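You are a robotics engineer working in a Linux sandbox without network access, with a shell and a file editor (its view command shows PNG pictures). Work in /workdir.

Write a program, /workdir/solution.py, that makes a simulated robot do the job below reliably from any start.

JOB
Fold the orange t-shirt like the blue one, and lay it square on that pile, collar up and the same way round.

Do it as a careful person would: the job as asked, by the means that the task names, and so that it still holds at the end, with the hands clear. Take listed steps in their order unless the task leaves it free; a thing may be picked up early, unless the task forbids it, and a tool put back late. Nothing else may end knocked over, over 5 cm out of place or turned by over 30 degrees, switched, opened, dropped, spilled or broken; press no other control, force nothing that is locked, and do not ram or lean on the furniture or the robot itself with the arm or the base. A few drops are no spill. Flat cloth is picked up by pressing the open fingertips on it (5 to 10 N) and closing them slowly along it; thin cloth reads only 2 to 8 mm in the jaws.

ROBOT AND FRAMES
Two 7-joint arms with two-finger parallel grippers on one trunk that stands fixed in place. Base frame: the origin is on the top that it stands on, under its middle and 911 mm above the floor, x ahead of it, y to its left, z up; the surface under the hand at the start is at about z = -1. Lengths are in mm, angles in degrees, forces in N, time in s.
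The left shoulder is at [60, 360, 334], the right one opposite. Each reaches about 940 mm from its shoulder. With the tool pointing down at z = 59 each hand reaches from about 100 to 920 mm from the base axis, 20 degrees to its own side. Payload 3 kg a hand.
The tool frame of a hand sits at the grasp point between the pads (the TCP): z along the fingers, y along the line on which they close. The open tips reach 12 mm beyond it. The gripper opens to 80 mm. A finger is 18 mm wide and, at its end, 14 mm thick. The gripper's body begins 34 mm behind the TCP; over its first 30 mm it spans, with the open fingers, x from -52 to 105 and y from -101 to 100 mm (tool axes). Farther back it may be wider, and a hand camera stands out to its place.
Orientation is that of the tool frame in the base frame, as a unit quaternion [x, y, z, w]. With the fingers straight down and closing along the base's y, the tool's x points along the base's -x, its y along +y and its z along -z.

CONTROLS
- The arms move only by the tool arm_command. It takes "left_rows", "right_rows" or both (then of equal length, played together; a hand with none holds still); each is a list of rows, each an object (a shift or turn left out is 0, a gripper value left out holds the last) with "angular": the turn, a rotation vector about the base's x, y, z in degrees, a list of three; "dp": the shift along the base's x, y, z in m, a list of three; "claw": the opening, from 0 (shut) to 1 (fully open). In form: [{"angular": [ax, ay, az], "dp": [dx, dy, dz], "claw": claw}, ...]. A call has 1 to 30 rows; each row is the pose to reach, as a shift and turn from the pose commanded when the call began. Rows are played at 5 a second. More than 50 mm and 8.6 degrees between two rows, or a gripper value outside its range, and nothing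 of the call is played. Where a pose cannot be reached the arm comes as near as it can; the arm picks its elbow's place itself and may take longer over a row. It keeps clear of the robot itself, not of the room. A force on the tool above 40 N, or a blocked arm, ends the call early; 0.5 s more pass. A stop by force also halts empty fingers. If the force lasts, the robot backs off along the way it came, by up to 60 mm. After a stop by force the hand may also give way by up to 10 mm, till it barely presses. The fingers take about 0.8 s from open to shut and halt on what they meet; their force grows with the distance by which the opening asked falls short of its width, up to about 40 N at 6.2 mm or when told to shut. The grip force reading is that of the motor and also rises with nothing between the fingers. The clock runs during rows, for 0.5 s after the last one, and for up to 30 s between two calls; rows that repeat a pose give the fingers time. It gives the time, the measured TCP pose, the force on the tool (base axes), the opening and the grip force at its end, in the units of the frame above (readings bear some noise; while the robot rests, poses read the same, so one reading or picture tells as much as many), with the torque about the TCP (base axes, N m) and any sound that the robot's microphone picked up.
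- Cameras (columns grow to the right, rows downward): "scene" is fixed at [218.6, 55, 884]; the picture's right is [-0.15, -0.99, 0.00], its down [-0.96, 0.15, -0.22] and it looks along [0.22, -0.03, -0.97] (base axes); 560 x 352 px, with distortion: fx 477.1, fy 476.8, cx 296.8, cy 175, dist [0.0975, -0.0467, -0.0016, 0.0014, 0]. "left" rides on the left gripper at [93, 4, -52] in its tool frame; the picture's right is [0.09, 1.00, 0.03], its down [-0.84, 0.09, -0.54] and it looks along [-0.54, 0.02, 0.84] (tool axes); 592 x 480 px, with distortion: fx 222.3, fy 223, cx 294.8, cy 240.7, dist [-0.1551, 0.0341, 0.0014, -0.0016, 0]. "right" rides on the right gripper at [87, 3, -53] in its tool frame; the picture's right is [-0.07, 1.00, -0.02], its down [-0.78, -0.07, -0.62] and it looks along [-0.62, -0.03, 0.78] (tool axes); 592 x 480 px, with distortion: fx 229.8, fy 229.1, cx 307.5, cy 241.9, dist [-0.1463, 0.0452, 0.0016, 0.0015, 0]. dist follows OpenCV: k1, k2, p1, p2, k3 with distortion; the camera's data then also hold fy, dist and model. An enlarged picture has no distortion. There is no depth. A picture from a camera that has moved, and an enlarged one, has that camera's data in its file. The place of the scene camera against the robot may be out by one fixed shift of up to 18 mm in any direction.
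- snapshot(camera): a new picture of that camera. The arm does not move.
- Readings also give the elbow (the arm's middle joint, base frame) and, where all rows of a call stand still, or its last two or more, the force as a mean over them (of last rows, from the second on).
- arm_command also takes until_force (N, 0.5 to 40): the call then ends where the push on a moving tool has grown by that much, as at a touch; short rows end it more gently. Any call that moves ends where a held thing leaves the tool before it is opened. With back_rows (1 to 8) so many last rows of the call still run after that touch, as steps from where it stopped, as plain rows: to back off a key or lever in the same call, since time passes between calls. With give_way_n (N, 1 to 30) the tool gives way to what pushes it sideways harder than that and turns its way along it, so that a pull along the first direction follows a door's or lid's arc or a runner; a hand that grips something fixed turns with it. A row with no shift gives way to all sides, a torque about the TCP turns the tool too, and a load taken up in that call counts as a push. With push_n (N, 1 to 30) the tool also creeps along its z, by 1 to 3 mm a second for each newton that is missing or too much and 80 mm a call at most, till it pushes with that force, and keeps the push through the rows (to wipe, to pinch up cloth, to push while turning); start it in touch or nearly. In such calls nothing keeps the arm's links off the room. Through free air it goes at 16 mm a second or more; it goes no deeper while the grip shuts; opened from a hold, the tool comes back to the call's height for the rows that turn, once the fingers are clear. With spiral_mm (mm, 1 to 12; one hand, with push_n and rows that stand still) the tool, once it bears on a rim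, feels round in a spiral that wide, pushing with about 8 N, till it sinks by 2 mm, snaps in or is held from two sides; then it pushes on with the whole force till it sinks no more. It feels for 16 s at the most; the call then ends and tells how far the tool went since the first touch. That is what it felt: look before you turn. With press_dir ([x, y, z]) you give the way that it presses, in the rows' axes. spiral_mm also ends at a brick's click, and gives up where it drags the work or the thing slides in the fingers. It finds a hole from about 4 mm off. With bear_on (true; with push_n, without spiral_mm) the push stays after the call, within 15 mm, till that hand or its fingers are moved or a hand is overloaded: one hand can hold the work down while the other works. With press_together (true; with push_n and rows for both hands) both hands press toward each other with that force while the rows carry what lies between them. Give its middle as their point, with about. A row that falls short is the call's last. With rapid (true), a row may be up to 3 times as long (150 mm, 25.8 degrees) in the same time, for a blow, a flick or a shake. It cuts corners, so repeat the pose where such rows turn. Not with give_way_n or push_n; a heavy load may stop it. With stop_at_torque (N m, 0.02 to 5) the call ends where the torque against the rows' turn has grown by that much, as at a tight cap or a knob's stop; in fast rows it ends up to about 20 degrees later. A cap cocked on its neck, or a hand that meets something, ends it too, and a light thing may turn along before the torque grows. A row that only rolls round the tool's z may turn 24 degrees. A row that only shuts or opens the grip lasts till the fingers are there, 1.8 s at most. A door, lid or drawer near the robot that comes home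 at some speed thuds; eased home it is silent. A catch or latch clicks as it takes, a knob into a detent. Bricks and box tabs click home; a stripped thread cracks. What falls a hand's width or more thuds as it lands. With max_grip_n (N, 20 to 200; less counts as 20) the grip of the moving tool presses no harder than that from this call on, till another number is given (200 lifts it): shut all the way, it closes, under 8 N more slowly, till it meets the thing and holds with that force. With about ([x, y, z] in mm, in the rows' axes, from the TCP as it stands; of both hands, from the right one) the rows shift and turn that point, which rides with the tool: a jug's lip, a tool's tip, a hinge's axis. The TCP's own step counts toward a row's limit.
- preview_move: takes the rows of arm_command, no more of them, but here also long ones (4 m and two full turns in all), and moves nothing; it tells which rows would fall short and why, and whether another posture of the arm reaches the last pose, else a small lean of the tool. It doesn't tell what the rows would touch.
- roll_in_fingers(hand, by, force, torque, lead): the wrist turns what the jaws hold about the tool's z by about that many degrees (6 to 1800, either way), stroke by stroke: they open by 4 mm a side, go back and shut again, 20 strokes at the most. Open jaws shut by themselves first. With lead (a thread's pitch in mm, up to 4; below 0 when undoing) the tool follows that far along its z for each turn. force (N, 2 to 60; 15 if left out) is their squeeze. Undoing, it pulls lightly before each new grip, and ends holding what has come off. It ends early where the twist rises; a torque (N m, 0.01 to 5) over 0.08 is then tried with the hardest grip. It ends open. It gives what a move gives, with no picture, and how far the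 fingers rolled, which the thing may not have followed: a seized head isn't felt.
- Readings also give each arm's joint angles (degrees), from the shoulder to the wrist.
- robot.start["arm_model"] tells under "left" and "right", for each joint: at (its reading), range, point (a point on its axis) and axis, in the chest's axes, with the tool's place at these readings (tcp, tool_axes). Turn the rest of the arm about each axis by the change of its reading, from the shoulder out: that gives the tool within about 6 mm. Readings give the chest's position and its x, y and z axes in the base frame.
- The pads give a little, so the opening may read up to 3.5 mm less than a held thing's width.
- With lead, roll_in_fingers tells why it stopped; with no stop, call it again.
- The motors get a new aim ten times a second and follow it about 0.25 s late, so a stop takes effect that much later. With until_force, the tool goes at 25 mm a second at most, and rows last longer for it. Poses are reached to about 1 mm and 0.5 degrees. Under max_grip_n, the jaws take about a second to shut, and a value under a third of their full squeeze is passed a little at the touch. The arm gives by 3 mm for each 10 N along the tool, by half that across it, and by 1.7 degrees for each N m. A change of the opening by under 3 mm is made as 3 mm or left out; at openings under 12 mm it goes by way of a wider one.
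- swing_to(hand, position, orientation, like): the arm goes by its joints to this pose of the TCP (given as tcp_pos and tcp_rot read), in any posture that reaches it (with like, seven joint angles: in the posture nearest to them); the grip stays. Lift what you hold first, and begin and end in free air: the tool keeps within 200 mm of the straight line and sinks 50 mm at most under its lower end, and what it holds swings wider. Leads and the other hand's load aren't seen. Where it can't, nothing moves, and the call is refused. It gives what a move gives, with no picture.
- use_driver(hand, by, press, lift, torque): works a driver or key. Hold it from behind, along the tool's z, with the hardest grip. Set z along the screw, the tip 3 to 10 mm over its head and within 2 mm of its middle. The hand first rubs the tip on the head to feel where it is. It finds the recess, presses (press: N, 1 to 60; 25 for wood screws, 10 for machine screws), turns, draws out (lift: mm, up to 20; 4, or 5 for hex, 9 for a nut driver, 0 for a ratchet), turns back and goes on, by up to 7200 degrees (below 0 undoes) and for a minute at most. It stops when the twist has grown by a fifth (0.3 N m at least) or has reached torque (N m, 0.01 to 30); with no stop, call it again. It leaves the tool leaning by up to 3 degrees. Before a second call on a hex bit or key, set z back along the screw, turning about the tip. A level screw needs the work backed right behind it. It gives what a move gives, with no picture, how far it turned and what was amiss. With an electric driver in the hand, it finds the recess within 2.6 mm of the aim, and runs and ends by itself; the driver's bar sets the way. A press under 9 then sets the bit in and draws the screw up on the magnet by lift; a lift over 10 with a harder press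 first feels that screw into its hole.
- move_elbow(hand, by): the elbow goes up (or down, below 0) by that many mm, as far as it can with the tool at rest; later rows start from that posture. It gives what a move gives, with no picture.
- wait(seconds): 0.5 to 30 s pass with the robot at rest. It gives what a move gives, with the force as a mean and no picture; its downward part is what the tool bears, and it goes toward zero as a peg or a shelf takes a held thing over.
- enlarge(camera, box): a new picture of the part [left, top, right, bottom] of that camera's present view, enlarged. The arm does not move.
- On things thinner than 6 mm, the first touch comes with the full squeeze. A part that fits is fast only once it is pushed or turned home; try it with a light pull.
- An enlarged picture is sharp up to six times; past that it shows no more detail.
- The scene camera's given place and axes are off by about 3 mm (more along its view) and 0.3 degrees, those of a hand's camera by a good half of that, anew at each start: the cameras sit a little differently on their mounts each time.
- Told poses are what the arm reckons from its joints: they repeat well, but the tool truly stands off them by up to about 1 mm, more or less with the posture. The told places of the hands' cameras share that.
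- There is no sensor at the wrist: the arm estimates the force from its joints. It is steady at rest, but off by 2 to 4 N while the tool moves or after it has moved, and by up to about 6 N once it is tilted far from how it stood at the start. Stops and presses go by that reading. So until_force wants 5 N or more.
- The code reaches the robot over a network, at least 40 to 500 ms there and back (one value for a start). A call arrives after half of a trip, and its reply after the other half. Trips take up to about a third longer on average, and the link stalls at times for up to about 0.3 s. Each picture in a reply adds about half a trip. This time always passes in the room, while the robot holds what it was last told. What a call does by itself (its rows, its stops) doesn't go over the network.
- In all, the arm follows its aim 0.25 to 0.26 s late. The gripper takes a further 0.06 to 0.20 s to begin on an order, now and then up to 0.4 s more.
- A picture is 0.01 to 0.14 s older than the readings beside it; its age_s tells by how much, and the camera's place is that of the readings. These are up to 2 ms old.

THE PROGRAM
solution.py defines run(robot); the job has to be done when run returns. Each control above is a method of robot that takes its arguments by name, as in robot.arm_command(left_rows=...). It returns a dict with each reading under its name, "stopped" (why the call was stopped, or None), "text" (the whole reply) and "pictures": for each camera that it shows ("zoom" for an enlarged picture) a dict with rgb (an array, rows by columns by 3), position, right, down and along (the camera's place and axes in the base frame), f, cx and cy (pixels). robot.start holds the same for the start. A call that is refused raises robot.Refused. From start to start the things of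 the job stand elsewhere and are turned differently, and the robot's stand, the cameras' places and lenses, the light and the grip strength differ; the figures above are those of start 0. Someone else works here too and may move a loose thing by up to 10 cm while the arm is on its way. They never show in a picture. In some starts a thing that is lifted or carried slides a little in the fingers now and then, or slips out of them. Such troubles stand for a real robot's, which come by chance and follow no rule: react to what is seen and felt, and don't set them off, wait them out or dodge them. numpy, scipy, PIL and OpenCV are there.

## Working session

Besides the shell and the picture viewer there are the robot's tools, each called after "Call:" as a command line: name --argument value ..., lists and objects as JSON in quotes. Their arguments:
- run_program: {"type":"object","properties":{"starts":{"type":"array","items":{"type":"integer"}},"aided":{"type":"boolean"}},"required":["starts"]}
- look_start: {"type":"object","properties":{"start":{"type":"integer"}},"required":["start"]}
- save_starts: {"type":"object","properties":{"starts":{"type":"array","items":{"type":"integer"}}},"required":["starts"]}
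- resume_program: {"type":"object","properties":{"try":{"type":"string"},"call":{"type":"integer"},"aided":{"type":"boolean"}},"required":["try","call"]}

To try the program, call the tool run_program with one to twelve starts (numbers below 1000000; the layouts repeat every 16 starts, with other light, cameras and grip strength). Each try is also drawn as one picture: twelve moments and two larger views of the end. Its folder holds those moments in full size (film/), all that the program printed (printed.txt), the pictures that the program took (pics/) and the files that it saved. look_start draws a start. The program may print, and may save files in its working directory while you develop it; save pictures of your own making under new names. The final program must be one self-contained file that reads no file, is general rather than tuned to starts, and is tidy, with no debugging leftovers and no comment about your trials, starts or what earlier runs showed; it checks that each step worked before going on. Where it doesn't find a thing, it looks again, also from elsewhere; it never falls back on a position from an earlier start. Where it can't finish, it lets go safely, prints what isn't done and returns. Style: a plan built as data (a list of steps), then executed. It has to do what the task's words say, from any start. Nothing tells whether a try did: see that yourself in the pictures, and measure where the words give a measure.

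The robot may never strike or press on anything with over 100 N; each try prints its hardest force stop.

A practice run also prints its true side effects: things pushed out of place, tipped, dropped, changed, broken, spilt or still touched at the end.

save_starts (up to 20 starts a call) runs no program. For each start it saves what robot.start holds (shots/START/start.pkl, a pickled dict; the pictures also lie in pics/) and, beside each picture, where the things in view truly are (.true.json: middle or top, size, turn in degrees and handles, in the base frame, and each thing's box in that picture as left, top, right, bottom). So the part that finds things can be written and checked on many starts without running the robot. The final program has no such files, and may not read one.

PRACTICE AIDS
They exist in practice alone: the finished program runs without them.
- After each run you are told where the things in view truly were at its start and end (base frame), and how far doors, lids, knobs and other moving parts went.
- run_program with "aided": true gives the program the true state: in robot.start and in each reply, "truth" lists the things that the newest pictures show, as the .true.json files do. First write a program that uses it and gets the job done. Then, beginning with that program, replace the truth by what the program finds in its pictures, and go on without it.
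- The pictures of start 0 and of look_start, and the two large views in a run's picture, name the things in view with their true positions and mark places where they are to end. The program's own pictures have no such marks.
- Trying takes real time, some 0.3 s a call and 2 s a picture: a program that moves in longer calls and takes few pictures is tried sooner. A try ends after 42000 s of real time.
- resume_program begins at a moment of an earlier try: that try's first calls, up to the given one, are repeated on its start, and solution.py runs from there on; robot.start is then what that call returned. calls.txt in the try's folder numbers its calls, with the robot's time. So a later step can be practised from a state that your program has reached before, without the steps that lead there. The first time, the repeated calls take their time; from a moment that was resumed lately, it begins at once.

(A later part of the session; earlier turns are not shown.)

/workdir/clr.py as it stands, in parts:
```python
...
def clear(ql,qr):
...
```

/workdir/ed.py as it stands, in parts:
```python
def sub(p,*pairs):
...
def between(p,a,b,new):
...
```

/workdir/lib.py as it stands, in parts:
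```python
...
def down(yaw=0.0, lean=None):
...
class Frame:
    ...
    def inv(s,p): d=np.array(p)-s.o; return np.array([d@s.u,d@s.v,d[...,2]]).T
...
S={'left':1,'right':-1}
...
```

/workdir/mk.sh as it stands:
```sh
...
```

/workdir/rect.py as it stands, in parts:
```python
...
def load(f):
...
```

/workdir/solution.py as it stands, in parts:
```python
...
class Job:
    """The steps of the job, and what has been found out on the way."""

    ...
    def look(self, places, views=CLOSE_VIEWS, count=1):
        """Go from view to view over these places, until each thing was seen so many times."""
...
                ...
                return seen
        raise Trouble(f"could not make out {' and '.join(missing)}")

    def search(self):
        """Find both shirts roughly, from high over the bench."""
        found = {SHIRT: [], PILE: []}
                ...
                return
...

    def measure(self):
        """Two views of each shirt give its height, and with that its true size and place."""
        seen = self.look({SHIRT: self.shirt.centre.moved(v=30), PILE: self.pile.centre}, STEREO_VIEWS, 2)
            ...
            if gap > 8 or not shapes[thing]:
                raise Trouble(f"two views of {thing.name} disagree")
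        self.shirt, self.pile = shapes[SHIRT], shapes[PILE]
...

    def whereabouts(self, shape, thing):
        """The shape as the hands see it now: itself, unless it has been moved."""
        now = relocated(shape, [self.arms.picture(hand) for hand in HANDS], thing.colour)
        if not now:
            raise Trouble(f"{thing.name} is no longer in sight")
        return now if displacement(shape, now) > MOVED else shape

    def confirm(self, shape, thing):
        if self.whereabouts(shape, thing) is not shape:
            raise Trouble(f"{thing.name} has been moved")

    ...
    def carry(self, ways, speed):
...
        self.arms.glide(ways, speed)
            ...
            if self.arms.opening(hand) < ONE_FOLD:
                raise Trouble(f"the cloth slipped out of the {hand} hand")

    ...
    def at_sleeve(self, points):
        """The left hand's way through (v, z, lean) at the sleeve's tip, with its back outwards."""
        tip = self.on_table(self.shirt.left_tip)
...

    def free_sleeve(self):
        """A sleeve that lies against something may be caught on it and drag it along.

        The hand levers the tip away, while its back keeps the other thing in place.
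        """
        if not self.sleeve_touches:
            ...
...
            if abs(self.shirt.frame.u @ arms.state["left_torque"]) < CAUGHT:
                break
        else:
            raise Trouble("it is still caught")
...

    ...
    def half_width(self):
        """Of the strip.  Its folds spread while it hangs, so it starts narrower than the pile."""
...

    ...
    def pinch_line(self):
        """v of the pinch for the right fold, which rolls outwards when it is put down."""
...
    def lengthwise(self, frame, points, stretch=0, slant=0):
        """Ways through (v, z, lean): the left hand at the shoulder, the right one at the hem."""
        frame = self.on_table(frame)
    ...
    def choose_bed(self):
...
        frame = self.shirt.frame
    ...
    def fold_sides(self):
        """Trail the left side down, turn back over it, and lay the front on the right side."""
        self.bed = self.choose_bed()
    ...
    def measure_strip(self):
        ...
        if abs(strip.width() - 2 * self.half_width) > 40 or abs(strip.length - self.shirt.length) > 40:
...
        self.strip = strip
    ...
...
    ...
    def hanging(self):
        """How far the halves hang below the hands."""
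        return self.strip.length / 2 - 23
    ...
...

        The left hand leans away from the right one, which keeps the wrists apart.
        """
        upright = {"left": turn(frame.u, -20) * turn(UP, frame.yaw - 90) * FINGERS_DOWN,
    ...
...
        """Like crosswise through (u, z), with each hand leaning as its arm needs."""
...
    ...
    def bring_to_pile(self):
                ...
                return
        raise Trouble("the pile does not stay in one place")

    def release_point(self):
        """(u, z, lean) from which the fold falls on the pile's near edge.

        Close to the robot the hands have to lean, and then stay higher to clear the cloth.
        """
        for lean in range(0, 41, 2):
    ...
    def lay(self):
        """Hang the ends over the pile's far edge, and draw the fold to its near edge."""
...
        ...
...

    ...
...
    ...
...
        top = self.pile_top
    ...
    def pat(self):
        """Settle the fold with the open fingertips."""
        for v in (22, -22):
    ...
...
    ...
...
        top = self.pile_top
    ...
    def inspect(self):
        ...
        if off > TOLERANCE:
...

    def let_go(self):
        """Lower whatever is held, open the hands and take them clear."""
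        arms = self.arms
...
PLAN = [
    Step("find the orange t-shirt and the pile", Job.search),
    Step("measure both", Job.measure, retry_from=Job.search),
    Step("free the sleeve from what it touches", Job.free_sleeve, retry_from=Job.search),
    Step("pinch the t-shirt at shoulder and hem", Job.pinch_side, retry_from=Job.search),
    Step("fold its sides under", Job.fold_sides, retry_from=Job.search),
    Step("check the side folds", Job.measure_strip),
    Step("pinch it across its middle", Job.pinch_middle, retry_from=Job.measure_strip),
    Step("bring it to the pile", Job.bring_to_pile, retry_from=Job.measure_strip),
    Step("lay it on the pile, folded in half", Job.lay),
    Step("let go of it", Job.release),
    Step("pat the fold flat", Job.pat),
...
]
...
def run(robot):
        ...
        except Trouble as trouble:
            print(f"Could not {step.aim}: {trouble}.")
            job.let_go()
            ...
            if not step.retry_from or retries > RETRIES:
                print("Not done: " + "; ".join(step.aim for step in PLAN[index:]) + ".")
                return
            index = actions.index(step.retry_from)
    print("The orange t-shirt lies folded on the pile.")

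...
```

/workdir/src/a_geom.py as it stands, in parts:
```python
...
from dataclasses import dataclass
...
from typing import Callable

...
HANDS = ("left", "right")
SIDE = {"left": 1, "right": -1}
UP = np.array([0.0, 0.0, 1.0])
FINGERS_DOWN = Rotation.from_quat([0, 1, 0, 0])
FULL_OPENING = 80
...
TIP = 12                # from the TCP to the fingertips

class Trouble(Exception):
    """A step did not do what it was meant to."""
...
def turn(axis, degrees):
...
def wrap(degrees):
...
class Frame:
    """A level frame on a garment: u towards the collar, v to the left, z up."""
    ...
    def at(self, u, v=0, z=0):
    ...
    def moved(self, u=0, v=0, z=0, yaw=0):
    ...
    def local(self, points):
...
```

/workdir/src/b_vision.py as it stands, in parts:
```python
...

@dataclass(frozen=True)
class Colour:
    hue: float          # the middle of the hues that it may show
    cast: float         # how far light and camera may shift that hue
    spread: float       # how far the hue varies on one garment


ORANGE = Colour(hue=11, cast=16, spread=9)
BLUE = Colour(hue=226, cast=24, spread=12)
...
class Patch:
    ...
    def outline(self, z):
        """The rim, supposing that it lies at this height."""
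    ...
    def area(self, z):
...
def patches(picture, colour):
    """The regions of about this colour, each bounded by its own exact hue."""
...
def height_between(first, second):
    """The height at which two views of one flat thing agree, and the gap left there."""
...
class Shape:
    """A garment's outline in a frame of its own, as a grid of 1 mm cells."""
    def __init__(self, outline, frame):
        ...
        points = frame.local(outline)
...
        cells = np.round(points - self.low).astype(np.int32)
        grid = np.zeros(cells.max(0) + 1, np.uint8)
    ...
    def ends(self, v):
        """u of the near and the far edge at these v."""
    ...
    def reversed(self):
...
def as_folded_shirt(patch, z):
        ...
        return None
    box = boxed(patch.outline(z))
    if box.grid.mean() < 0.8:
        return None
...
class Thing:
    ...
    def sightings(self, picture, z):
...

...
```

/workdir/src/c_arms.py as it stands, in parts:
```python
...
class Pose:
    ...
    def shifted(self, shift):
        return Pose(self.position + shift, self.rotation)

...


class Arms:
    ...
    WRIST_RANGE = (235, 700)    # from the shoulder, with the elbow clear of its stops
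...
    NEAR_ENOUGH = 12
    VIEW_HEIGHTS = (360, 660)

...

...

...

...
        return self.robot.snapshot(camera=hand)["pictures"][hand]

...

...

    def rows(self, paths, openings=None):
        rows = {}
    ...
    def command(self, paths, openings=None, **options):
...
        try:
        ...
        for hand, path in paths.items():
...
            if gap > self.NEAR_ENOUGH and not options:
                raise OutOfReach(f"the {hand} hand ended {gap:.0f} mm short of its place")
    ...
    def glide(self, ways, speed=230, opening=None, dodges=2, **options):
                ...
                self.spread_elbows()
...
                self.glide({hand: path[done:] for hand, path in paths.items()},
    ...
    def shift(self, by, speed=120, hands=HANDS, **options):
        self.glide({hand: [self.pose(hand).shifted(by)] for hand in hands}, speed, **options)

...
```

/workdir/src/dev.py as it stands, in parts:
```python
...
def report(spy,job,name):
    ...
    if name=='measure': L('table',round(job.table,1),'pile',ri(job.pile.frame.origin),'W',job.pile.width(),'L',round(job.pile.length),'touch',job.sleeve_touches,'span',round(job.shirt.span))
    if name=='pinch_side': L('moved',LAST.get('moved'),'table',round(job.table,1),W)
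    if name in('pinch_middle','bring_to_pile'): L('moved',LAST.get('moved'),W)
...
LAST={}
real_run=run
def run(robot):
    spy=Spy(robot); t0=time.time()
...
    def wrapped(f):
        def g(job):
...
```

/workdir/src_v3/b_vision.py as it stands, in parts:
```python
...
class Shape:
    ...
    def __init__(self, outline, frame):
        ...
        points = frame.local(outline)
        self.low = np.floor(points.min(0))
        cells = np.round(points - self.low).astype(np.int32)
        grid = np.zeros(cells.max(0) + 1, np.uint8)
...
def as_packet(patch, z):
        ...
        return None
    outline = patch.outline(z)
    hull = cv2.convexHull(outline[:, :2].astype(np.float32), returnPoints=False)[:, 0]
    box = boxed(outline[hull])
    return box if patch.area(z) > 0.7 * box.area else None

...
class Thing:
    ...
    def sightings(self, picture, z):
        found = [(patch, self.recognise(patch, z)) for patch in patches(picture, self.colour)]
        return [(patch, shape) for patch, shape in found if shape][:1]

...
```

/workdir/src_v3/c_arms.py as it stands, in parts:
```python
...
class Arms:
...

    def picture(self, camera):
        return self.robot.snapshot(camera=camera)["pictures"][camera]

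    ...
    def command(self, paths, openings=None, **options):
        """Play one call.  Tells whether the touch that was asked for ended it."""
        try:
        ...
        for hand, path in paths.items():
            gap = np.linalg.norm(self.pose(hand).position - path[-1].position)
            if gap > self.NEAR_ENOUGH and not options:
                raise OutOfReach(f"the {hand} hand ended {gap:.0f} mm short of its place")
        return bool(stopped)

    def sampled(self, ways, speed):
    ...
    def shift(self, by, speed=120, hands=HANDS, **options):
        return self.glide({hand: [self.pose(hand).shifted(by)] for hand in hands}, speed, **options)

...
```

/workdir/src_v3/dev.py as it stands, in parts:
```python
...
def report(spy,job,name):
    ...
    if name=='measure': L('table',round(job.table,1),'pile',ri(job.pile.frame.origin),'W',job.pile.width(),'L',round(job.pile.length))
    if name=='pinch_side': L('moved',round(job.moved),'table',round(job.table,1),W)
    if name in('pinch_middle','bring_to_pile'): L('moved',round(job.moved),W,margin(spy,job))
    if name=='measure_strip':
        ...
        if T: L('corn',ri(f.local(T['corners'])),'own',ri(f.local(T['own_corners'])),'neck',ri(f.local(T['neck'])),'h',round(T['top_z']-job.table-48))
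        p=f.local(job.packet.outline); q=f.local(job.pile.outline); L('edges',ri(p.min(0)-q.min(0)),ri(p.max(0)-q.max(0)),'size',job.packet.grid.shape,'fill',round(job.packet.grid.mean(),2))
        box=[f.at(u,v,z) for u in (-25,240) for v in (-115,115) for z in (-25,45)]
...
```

```bash
cd /workdir && grep '^@' runs/031_start116/log.txt; cp runs/018_start116/pile.pkl runs/031_start116/; python3 show.py runs/018_start116 runs/031_start116
```

```text
@start [[108, 1, 0]] [[195, -94, 7], [198, 93, 5], [-5, 69, 2], [-7, -70, 2]] hem [[248, 1, 52], [251, -31, 48]] neck [[278, -1, 54]]
@p0 [[108, 1, 0]] [[195, -94, 7], [198, 93, 5], [-5, 69, 2], [-7, -70, 2]] hem [[248, 1, -11], [252, -31, -15]] neck [[278, -2, -9]]
@p1 [[108, 0, 0]] [[195, -94, 6], [197, 93, 5], [-5, 69, 2], [-7, -70, 2]] hem [[239, 0, -14], [242, -33, -17]] neck [[243, -1, -15]]
@p2 [[105, 0, 0]] [[193, -94, -10], [194, 92, -12], [-6, 69, 2], [-7, -70, 2]] hem [[228, 3, 0], [236, -31, 0]] neck [[235, 1, -2]]
@p3 [[105, 0, 0]] [[192, -94, -10], [194, 91, -12], [-6, 69, 2], [-7, -70, 2]] hem [[208, 4, 21], [214, -30, 21]] neck [[219, 1, 20]]
@p4 [[104, 0, -1]] [[192, -94, -10], [192, 93, -10], [-7, 69, 2], [-8, -71, 2]] hem [[202, 4, 21], [207, -31, 22]] neck [[211, 1, 23]]
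@rel [[106, 0, -1]] [[193, -94, -10], [194, 92, 5], [-5, 69, -4], [-6, -70, -7]] hem [[205, 3, 20], [210, -30, 21]] neck [[215, 1, 21]]
@pat [[106, 0, -2]] [[193, -94, -10], [195, 92, 5], [-5, 69, -9], [-6, -69, -11]] hem [[205, 3, 20], [209, -30, 22]] neck [[213, 2, 22]]
@end corn [[201, -88], [208, 82], [5, 73], [6, -74]] own [[205, 3, 20], [209, -30, 22], [127, 63, 22], [128, -78, 28]] neck [[213, 2, 22]] top 40
@end [[106, 0, -2]] [[193, -94, -10], [195, 92, 5], [-5, 69, -9], [-6, -69, -11]] hem [[205, 3, 20], [209, -30, 22]] neck [[213, 2, 22]]
```

View /workdir/m1.png

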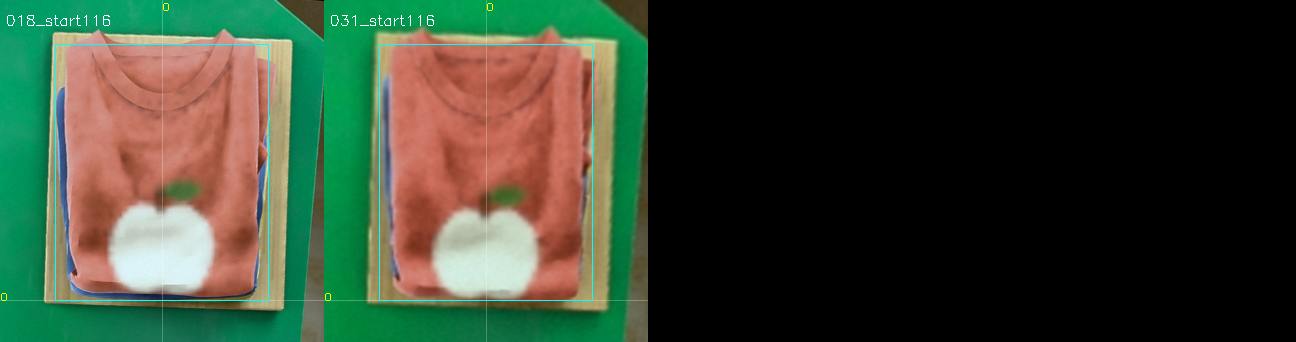

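```bash
cd /workdir && cat > src/d_job.py <<'E'


# ----------------------------------------------------------------------- job

ONE_FOLD = 1.5          # the jaws read at least this with cloth in them
ALL_LAYERS = 6          # and this with the folded-under sides as well
CAUGHT = 0.8            # N m on the wrist from a sleeve that is levered at and holds fast
MOVED = 22              # a thing that lies this far from where it was seen has been moved
BULGE = 14              # a side that stands out farther is nudged in
TOLERANCE = 25          # between the packet and the pile, in size and at each edge
BENCH = {"left": Frame([460, 190, 0], 0), "right": Frame([400, -230, 0], 0)}
SEARCH_VIEWS = [(0, 0), (70, 0), (-50, 60), (30, -110), (120, 90), (0, 200), (0, -200)]
CLOSE_VIEWS = [(0, 0), (30, -70), (-30, 70), (-60, -20), (60, 30)]
STEREO_VIEWS = [(0, 95), (0, -75), (45, 130), (-45, -20), (-50, 60), (50, -110)]


class Job:
    """The steps of the job, and what has been found out on the way."""

    def __init__(self, robot):
        self.arms = Arms(robot)
        self.table = 0.0
        self.pile = None
        self.shirt = None       # as it lies spread
        self.strip = None       # with its sides folded under
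        self.bed = None         # where the strip is to lie
        self.sleeve_touches = False
        self.thickness = ALL_LAYERS

    # Looking

    def look(self, places, views=CLOSE_VIEWS, count=1):
        """Go from view to view over these places, until each thing was seen so many times."""
        arms, seen = self.arms, {thing: [] for thing in places}
        for u, v in views:
            with suppress(OutOfReach):
                arms.glide({thing.hand: [arms.viewing(thing.hand, place.moved(u, v), thing.radius)]
                            for thing, place in places.items()}, opening=FULL_OPENING)
            for thing, place in places.items():
                if len(seen[thing]) < count:
                    seen[thing] += thing.sightings(arms.picture(thing.hand), place.origin[2])
            missing = [thing.name for thing in places if len(seen[thing]) < count]
            if not missing:
                return seen
        raise Trouble(f"could not make out {' and '.join(missing)}")

    def search(self):
        """Find both shirts roughly, from high over the bench."""
        found = {SHIRT: [], PILE: []}
        for u, v in SEARCH_VIEWS:
            with suppress(OutOfReach):
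                self.arms.glide({hand: [self.arms.viewing(hand, BENCH[hand].moved(u, v), 360)]
                                 for hand in HANDS}, opening=FULL_OPENING)
            for picture in [self.arms.picture(hand) for hand in HANDS]:
                for thing, z in ((SHIRT, self.table), (PILE, self.table + 35)):
                    found[thing] += thing.sightings(picture, z)
            missing = [thing.name for thing in found if not found[thing]]
            if not missing:
                self.shirt, self.pile = found[SHIRT][0].shape, found[PILE][-1].shape
                return
        raise Trouble(f"no view shows {' and '.join(missing)}")

    def measure(self):
        """Two views of each shirt give its height, and with that its true size and place."""
        seen = self.look({SHIRT: self.shirt.centre.moved(v=30), PILE: self.pile.centre}, STEREO_VIEWS, 2)
        shapes = {}
        for thing, (first, second) in seen.items():
            z, gap = height_between(first.patch, second.patch)
            shapes[thing] = thing.recognise(second.patch, z)
            if gap > 8 or not shapes[thing]:
                raise Trouble(f"two views of {thing.name} disagree")
        self.shirt, self.pile = shapes[SHIRT], shapes[PILE]
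        self.table = self.shirt.frame.origin[2] - 4
        self.sleeve_touches = any(tip_touches(self.shirt, view.patch.picture) for view in seen[SHIRT])

    def whereabouts(self, shape, thing):
        """The shape as the hands see it now: itself, unless it has been moved."""
        now = relocated(shape, [self.arms.picture(hand) for hand in HANDS], thing.colour)
        if not now:
            raise Trouble(f"{thing.name} is no longer in sight")
        return now if displacement(shape, now) > MOVED else shape

    def confirm(self, shape, thing):
        if self.whereabouts(shape, thing) is not shape:
            raise Trouble(f"{thing.name} has been moved")

    def on_table(self, frame):
        return Frame([*frame.origin[:2], self.table], frame.yaw)

    def carry(self, ways, speed):
        """Glide with the cloth, and make sure that the hands still have it."""
        self.arms.glide(ways, speed)
        for hand in ways:
            if self.arms.opening(hand) < ONE_FOLD:
                raise Trouble(f"the cloth slipped out of the {hand} hand")

    # Freeing the sleeve

    def at_sleeve(self, points):
        """The left hand's way through (v, z, lean) at the sleeve's tip, with its back outwards."""
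        tip = self.on_table(self.shirt.left_tip)
        upright = turn(UP, tip.yaw + 90) * FINGERS_DOWN
        return {"left": [Pose(tip.at(-10, v, z), upright).leaned(tip.u, lean) for v, z, lean in points]}

    def free_sleeve(self):
        """A sleeve that lies against something may be caught on it and drag it along.

        The hand levers the tip away, while its back keeps the other thing in place.
        """
        if not self.sleeve_touches:
            return
        arms, before = self.arms, self.arms.state
        arms.glide(self.at_sleeve([(-45, 170, 20)]), opening=HALF_OPENING)
        arms.glide(self.at_sleeve([(-45, 32, 20)]), speed=70)
        arms.pinch(HALF_OPENING, ONE_FOLD, ["left"])
        self.carry(self.at_sleeve([(-53, 22, 5), (-70, 22, -10)]), speed=40)
        for v, lean in ((-85, -20), (-103, -30), (-125, -40)):
            self.carry(self.at_sleeve([(v, 22, lean)]), speed=40)
            if abs(self.shirt.frame.u @ arms.state["left_torque"]) < CAUGHT:
                break
        else:
            raise Trouble("it is still caught")
        self.carry(self.at_sleeve([(-65, 22, 10)]), speed=60)
        arms.work_fingers([HALF_OPENING], ["left"])
        arms.glide(self.at_sleeve([(-80, 200, 10)]))
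        arms.swing_back("left", before)
        self.measure()

    # Folding the sides

    @property
    def half_width(self):
        """Of the strip.  Its folds spread while it hangs, so it starts narrower than the pile."""
        return self.pile.width() / 2 - 5

    @property
    def pinch_line(self):
        """v of the pinch for the right fold, which rolls outwards when it is put down."""
        return 6 - self.half_width

    def lengthwise(self, frame, points, stretch=0, slant=0):
        """Ways through (v, z, lean): the left hand at the shoulder, the right one at the hem."""
        frame = self.on_table(frame)
        along = {"left": self.shirt.ends(self.pinch_line)[1] - 18 + stretch, "right": 15 - stretch}
        upright = turn(UP, frame.yaw) * FINGERS_DOWN
        ways = {hand: [Pose(frame.at(along[hand], v, z + SIDE[hand] * slant), upright).leaned(frame.u, lean)
                       for v, z, lean in points] for hand in HANDS}
        return self.arms.eased(ways, frame.u)

    def pinch_side(self):
        frame, line = self.shirt.frame, self.pinch_line
        self.arms.glide(self.lengthwise(frame, [(line, 170, 0)]), opening=HALF_OPENING)
        self.confirm(self.shirt, SHIRT)
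        self.arms.glide(self.lengthwise(frame, [(line, 32, 0)]))
        self.arms.pinch(HALF_OPENING, ONE_FOLD)
        self.table = np.mean([self.arms.pose(hand).position[2] for hand in HANDS]) - TIP - 3

    def choose_bed(self):
        """A place within the shirt's own footprint, off the pile and in the right arm's reach."""
        frame = self.shirt.frame
        least = max(frame.local(self.pile.outline)[:, 1].max() + 205, -70)
        hem, collar = max(min(110 - frame.origin[1], 20), least), max(10, least)
        return frame.moved(v=hem, yaw=np.degrees((collar - hem) / self.shirt.length))

    def fold_sides(self):
        """Trail the left side down, turn back over it, and lay the front on the right side."""
        self.bed = self.choose_bed()
        edge, line = self.half_width, self.pinch_line
        front = edge - line - 3
        body = self.shirt.width(0.05, 0.5) / 2 - line - 6
        sleeve = self.shirt.span / 2 - line - 6
        legs = [(self.shirt.frame, 170, [(line, 40, 0), (line, 190, 0)]),
                (self.bed, 170, [(edge - 280, sleeve + 30, 0)]),
                (self.bed, 110, [(edge - 250, sleeve, 0), (edge - 110, body + 10, 0),
                                 (edge + 5, body - 40, 0), (edge - 5, front + 11, 0)]),
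                (self.bed, 90, [(edge - 40, front - 6, 0), (edge - 73, 90, -6),
                                (edge - front + 12, 28, -12)])]
        for frame, speed, points in legs:
            self.carry(self.lengthwise(frame, points, stretch=4, slant=2.5), speed)
        arms = self.arms
        arms.work_fingers([30])
        arms.shift(100 * UP)
        aside = {"left": 120 * self.bed.v, "right": 50 * self.bed.u - 80 * self.bed.v}
        arms.glide({hand: [arms.pose(hand).shifted(aside[hand] + 150 * UP)] for hand in HANDS})

    def measure_strip(self):
        place = self.on_table(self.bed).moved(u=self.shirt.length / 2, z=8)
        seen = self.look({STRIP: place, PILE: self.pile.centre.moved(v=-30)})
        strip, self.pile = seen[STRIP][0].shape, seen[PILE][0].shape
        if abs(wrap(strip.frame.yaw - self.bed.yaw)) > 90:
            strip = strip.reversed().squared(0.15, 0.8)
        if abs(strip.width() - 2 * self.half_width) > 40 or abs(strip.length - self.shirt.length) > 40:
            raise Trouble(f"the t-shirt lies badly folded, {strip.width():.0f} by {strip.length:.0f} mm")
        self.strip = strip

    # Folding in half

    @property
    def crease(self):
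        return self.on_table(self.strip.centre).moved(u=3)

    @property
    def hold(self):
        """How far to either side of its middle the hands hold the strip."""
        return self.strip.width(0.4, 0.6) / 2 - 16

    @property
    def hanging(self):
        """How far the halves hang below the hands."""
        return self.strip.length / 2 - 23

    @property
    def pile_top(self):
        return self.pile.frame.moved(z=5)

    @staticmethod
    def crosswise(frame, across, points):
        """Ways through (u, z, lean): one hand so far to each side, with its camera outwards.

        The left hand leans away from the right one, which keeps the wrists apart.
        """
        upright = {"left": turn(frame.u, -20) * turn(UP, frame.yaw - 90) * FINGERS_DOWN,
                   "right": turn(UP, frame.yaw + 90) * FINGERS_DOWN}
        return {hand: [Pose(frame.at(u, SIDE[hand] * across, z), upright[hand]).leaned(frame.v, lean)
                       for u, z, lean in points] for hand in HANDS}

    def abreast(self, frame, across, points):
        """Like crosswise through (u, z), with each hand leaning as its arm needs."""
        return self.arms.eased(self.crosswise(frame, across, [(u, z, 0) for u, z in points]), frame.v)

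    def pinch_middle(self):
        self.arms.glide(self.abreast(self.crease, self.hold + 48, [(0, 220)]))
        self.confirm(self.strip, STRIP)
        self.arms.glide(self.crosswise(self.crease.moved(v=2), self.hold - 2, [(0, 70, 0), (0, 30, 0)]))
        thickness, self.thickness = self.thickness, ONE_FOLD     # a second pinch settles for less
        self.arms.pinch(FULL_OPENING, thickness)

    def bring_to_pile(self):
        self.carry(self.abreast(self.crease, self.hold, [(0, 60), (0, self.hanging + 90)]), speed=110)
        for _ in range(3):
            over = [(self.pile.length + 45, self.hanging + 50)]
            self.carry(self.abreast(self.pile_top, self.hold, over), speed=150)
            before, self.pile = self.pile, self.whereabouts(self.pile, PILE)
            if self.pile is before:
                return
        raise Trouble("the pile does not stay in one place")

    def release_point(self):
        """(u, z, lean) from which the fold falls on the pile's near edge.

        Close to the robot the hands have to lean, and then stay higher to clear the cloth.
        """
        for lean in range(0, 41, 2):
            z = max(35, 22 + 100 * np.sin(np.radians(lean)) - 34 * np.cos(np.radians(lean)))
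            point = (23 + 0.3 * z + 0.45 * lean, z, lean)
            ways = self.crosswise(self.pile_top, self.hold, [point])
            if not any(self.arms.strain(hand, ways[hand][0]) for hand in HANDS):
                break
        return point

    def lay(self):
        """Hang the ends over the pile's far edge, and draw the fold to its near edge."""
        top, far = self.pile_top, self.pile.length
        u, z, lean = self.release_point()
        first = self.abreast(top, self.hold, [(far + 45, self.hanging - 14), (far - 20, self.hanging - 26)])
        last = self.crosswise(top, self.hold, [(110, 125, 0.65 * lean), (u + 18, z + 35, 0.95 * lean),
                                               (u, z, lean)])
        with suppress(OutOfReach):
            self.carry({hand: first[hand] + last[hand] for hand in HANDS}, speed=75)
        short = max(self.arms.gap(hand, last[hand][-1]) for hand in HANDS)
        if short > TOLERANCE:
            raise Trouble(f"the hands ended {short:.0f} mm short of the pile's near edge")

    def release(self):
        self.arms.work_fingers([28])
        self.arms.shift(self.arms.pose("right").rotation.apply([0, 0, -60]))
        self.stand_back()

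    def stand_back(self):
        """Park the left hand over its own side of the bench and the right one over the pile."""
        arms, top = self.arms, self.pile_top
        away = 80 * top.u + 100 * UP
        parked = Pose(BENCH["left"].at(0, 30, 320), turn(UP, -45) * FINGERS_DOWN)
        with suppress(OutOfReach):
            arms.glide({"left": [arms.pose("left").shifted(away + 150 * top.v), parked],
                        "right": [arms.pose("right").shifted(away), self.over_pile(150, 0, 170)]},
                       opening=FULL_OPENING)

    # Tidying the packet

    def over_pile(self, u, v, z):
        """The right hand's pose at this place, leaning as its arm needs."""
        top = self.pile_top
        upright = Pose(top.at(u, v, z), turn(UP, top.yaw) * FINGERS_DOWN)
        return self.arms.eased({"right": [upright]}, top.v)["right"][0]

    def pat(self):
        """Settle the fold with the open fingertips."""
        for v in (22, -22):
            low = self.over_pile(30, v, 20)
            high = low.shifted(8 * self.pile_top.u + 40 * UP)
            with suppress(OutOfReach):
                self.arms.glide({"right": [high]}, opening=FULL_OPENING)
                self.arms.glide({"right": [low]}, speed=25, until_force=6)
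                self.arms.glide({"right": [high]}, speed=100)
        self.arms.glide({"right": [self.over_pile(150, 0, 170)]})

    def look_at_packet(self):
        """The packet's shape in the frame of the pile."""
        seen = self.look({PACKET: self.pile.centre.moved(z=20)})
        return Shape(seen[PACKET][0].shape.outline, self.pile.frame)

    def square_up(self):
        """Nudge bulging sides in between both hands, farther each time that they spring back."""
        top = self.pile_top
        for depth in (8, 20, 28):
            packet = self.look_at_packet()
            along = packet.stations(0.1, 0.9)
            sides = np.abs(packet.sides(along))
            widest = sides.max(1)
            excess = [*(widest - np.median(sides, axis=1)), *(widest - self.pile.span / 2),
                      widest.sum() - self.pile.span]
            if max(excess) <= BULGE:
                return
            u = np.clip(along[sides.max(0).argmax()], 0.6 * self.pile.length, 0.78 * self.pile.length)
            outside = widest.max() + 30
            inside = max(packet.width() / 2 - depth, self.pile.width() / 2 - 18)
            self.arms.glide(self.abreast(top, outside, [(u + 30, 130)]), opening=HALF_OPENING)
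            for across, z, speed in ((outside, 14, 120), (inside, 14, 40), (outside, 14, 60), (outside, 70, 120)):
                self.arms.glide(self.abreast(top, across, [(u, z)]), speed)
            self.stand_back()

    def inspect(self):
        low, high = self.look_at_packet().bounds - self.pile.bounds
        off = np.abs([low, high, high - low]).max()
        if off > TOLERANCE:
            raise Trouble(f"its outline differs from the pile's by {off:.0f} mm")

    def let_go(self):
        """Lower whatever is held, open the hands and take them clear."""
        arms = self.arms
        if any(ONE_FOLD <= arms.opening(hand) < 20 for hand in HANDS):
            with suppress(Trouble):
                arms.shift(min(self.table + 110 - arms.lowest(), 0) * UP, speed=80)
        with suppress(Trouble):
            arms.work_fingers([FULL_OPENING])
        with suppress(Trouble):
            arms.shift(max(self.table + 200 - arms.lowest(), 0) * UP)


# ---------------------------------------------------------------------- plan

@dataclass(frozen=True)
class Step:
    aim: str
    action: Callable
    retry_from: Callable = None     # the step to go back to after trouble, if that can help


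PLAN = [
    Step("find the orange t-shirt and the pile", Job.search),
    Step("measure both", Job.measure, retry_from=Job.search),
    Step("free the sleeve from what it touches", Job.free_sleeve, retry_from=Job.search),
    Step("pinch the t-shirt at shoulder and hem", Job.pinch_side, retry_from=Job.search),
    Step("fold its sides under", Job.fold_sides, retry_from=Job.search),
    Step("check the side folds", Job.measure_strip),
    Step("pinch it across its middle", Job.pinch_middle, retry_from=Job.measure_strip),
    Step("bring it to the pile", Job.bring_to_pile, retry_from=Job.measure_strip),
    Step("lay it on the pile, folded in half", Job.lay),
    Step("let go of it", Job.release),
    Step("pat the fold flat", Job.pat),
    Step("square up its sides", Job.square_up),
    Step("confirm that it lies square on the pile", Job.inspect),
]
RETRIES = 4


def run(robot):
    job = Job(robot)
    actions = [step.action for step in PLAN]
    index = retries = 0
    while index < len(PLAN):
        step = PLAN[index]
        try:
            step.action(job)
            index += 1
        except Trouble as trouble:
            print(f"Could not {step.aim}: {trouble}.")
            job.let_go()
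            retries += 1
            if not step.retry_from or retries > RETRIES:
                print("Not done: " + "; ".join(step.aim for step in PLAN[index:]) + ".")
                return
            index = actions.index(step.retry_from)
    print("The orange t-shirt lies folded on the pile.")
E
python3 - <<'E'
from ed import *
sub('src/a_geom.py',("FULL_OPENING = 80\n","FULL_OPENING = 80\nHALF_OPENING = 40\n"))
sub('src/b_vision.py',
("        self.low = np.floor(points.min(0))\n","        self.bounds = np.array([points.min(0), points.max(0)])\n        self.low = np.floor(self.bounds[0])\n"),
('''@dataclass(frozen=True)
class Thing:''','''@dataclass(frozen=True)
class Sighting:
    patch: Patch
    shape: Shape


@dataclass(frozen=True)
class Thing:'''),
('''        found = [(patch, self.recognise(patch, z)) for patch in patches(picture, self.colour)]
        return [(patch, shape) for patch, shape in found if shape][:1]''','''        """A list with the thing as this picture shows it, empty if it does not."""
        found = [Sighting(patch, self.recognise(patch, z)) for patch in patches(picture, self.colour)]
        return [sighting for sighting in found if sighting.shape][:1]'''),
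('''    outline = patch.outline(z)
    hull = cv2.convexHull(outline[:, :2].astype(np.float32), returnPoints=False)[:, 0]
    box = boxed(outline[hull])
    return box if patch.area(z) > 0.7 * box.area else None''','''    box = boxed(patch.outline(z))
    return box if box.grid.mean() > 0.6 else None'''))
sub('src/c_arms.py',
('''        return Pose(self.position + shift, self.rotation)
''','''        return Pose(self.position + shift, self.rotation)

    def leaned(self, axis, degrees):
        return Pose(self.position, turn(axis, degrees) * self.rotation)
'''),
('''    def picture(self, camera):''','''    def gap(self, hand, pose):
        return np.linalg.norm(self.pose(hand).position - pose.position)

    def lowest(self):
        return min(self.pose(hand).position[2] for hand in HANDS)

    def picture(self, camera):'''),
('''        """Play one call.  Tells whether the touch that was asked for ended it."""''','''        """Play one call, and check that nothing but a touch that was asked for cut it short."""'''),
("            gap = np.linalg.norm(self.pose(hand).position - path[-1].position)\n","            gap = self.gap(hand, path[-1])\n"),
("        return bool(stopped)\n",""),
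('''                here = self.pose(leader).position
                done = first + np.argmin([np.linalg.norm(pose.position - here) for pose in part[leader]])''','''                done = first + np.argmin([self.gap(leader, pose) for pose in part[leader]])'''),
("        return self.glide({hand: [self.pose(hand).shifted(by)]","        self.glide({hand: [self.pose(hand).shifted(by)]"),
("    NEAR_ENOUGH = 12\n","    LEANS = sorted(range(-38, 39), key=abs)\n    NEAR_ENOUGH = 12\n"),
("    def picture(self, camera):\n        return self.robot.snapshot(camera=camera)[\"pictures\"][camera]","    def picture(self, hand):\n        return self.robot.snapshot(camera=hand)[\"pictures\"][hand]"))
between('src/c_arms.py','    def eased(','    def rows(','''    def eased(self, ways, axis):
        """The ways with each pose leaned about the axis, no more than its arm needs to reach it."""
        return {hand: [min((pose.leaned(axis, lean) for lean in self.LEANS), key=partial(self.strain, hand))
                       for pose in way] for hand, way in ways.items()}

''')
sub('src/a_geom.py',("from typing import","from functools import partial\nfrom typing import"))
s=open('src/dev.py').read()
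s=s.replace("'moved',round(job.moved),","'moved',LAST.get('moved'),")
s=s.replace("p=f.local(job.packet.outline); q=f.local(job.pile.outline); L('edges',ri(p.min(0)-q.min(0)),ri(p.max(0)-q.max(0)),'size',job.packet.grid.shape,'fill',round(job.packet.grid.mean(),2))","pass")
s=s.replace("W,margin(spy,job))","W)").replace(",margin(spy,job))",")")
i=s.index("    sid=IDS"); j=s.index("    def wrapped")
s=s[:i]+'''    global displacement
    d0=displacement
    def displacement(a,b): LAST['moved']=round(d0(a,b)); return d0(a,b)
    l0=Job.look_at_packet
    def lap(job):
        p=l0(job); sd=np.abs(p.sides(p.stations(.1,.9))); spy.log('@packet edges',ri(p.bounds-job.pile.bounds),'size',p.grid.shape,'pile',job.pile.grid.shape,'bulge',ri(sd.max(1)-np.median(sd,axis=1))); return p
    Job.look_at_packet=lap
'''+s[j:]
s=s.replace("real_run=run","LAST={}\nreal_run=run")
open('src/dev.py','w').write(s)
E
echo 'cat src/a_geom.py src/b_vision.py src/c_arms.py src/d_job.py src/dev.py > solution.py; python3 -c "import solution"' > mk.sh; echo 'cat src/a_geom.py src/b_vision.py src/c_arms.py src/d_job.py > solution.py; python3 -c "import solution"' > mkfinal.sh; sh mk.sh
cat > fake.py <<'E'
# kinematic stand-in that replays a run's pictures, to catch coding errors
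import pickle,glob,numpy as np,sys,time
from rect import load
from scipy.spatial.transform import Rotation as R
import solution as S
class Fake:
    class Refused(Exception): pass
    def __init__(s,d,n):
        s.start=pickle.load(open(f'shots/{n}/start.pkl','rb')); s.st=dict(s.start,stopped=None,text=''); s.k=0
        s.q=[load(f) for f in sorted(glob.glob(f'runs/{d}/pics/*.png'))[3:] if 'zoom' not in f]; s.q+=[s.q[-1]]*5
    def snapshot(s,camera): return {'pictures':{camera:s.q.pop(0)}}
    def enlarge(s,**k): return {}
    def swing_to(s,**k): return dict(s.st,pictures={})
    def arm_command(s,**kw):
        for h in S.HANDS:
            rows=kw.get(h+'_rows')
            if not rows: continue
            assert len(rows)<=30
            d=np.array([[0,0,0]]+[r['dp'] for r in rows])*1000; a=R.from_rotvec([[0,0,0]]+[r['angular'] for r in rows],degrees=True)
            assert np.linalg.norm(np.diff(d,axis=0),axis=1).max()<=50 and np.degrees((a[1:]*a[:-1].inv()).magnitude()).max()<=8.6
            s.st[h+'_tcp_pos']=np.array(s.st[h+'_tcp_pos'])+d[-1]; s.st[h+'_tcp_pos'][2]=max(s.st[h+'_tcp_pos'][2],12); s.st[h+'_tcp_rot']=(a[-1]*R.from_quat(s.st[h+'_tcp_rot'])).as_quat()
            if 'claw' in rows[-1]: assert 0<=rows[-1]['claw']<=1; s.st[h+'_grip_width']=max(rows[-1]['claw']*80,8)
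        return dict(s.st,pictures={})
t=time.time(); S.run(Fake(sys.argv[1],int(sys.argv[2]))); print(*[l for l in open('log.txt') if not l.startswith(' #')],time.time()-t)
E
python3 fake.py 024_start129 1; python3 fake.py 024_start28 12
```

```text
Could not confirm that it lies square on the pile: its outline differs from the pile's by 35 mm.
Not done: confirm that it lies square on the pile.
@measure table -6.9 pile [272, -248, 36] W 177.0 L 214 touch False span 517
 @pinch_side moved 6 table -3.0 [8, 8]
 @measure_strip r [-84, -89, -90, -87, -81] l [87, 88, 89, 88, 87] L 447
 @pinch_middle moved 8 [8, 8]
 @bring_to_pile moved 9 [8, 8]
 @lay [43, 35, 22]
 @packet edges [[-2, -28], [15, 7]] size (233, 216) pile (216, 181) bulge [9, 5]
 @packet edges [[-2, -28], [15, 7]] size (233, 216) pile (216, 181) bulge [9, 5]
 @packet edges [[-2, -28], [15, 7]] size (233, 216) pile (216, 181) bulge [9, 5]
 @packet edges [[-2, -28], [15, 7]] size (233, 216) pile (216, 181) bulge [9, 5]
 @FAIL inspect Trouble("its outline differs from the pile's by 35 mm")
 Traceback (most recent call last):
   File "/workdir/solution.py", line 970, in g
     try: f(job)
          ~^^^^^
   File "/workdir/solution.py", line 855, in inspect
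     raise Trouble(f"its outline differs from the pile's by {off:.0f} mm")
 solution.Trouble: its outline differs from the pile's by 35 mm
 
 3.3091773986816406
The orange t-shirt lies folded on the pile.
@measure table -3.7 pile [191, -224, 41] W 177.0 L 214 touch True span 519
 @pinch_side moved 11 table -3.0 [8, 8]
 @measure_strip r [-79, -79, -81, -87, -80] l [78, 79, 82, 80, 79] L 441
 @pinch_middle moved 7 [8, 8]
 @bring_to_pile moved 8 [8, 8]
 @lay [49, 43, 30]
 @packet edges [[-7, -14], [10, -1]] size (235, 195) pile (217, 182) bulge [9, 9]
 @packet edges [[-7, -14], [10, -1]] size (235, 195) pile (217, 182) bulge [9, 9]
 3.7493016719818115
```

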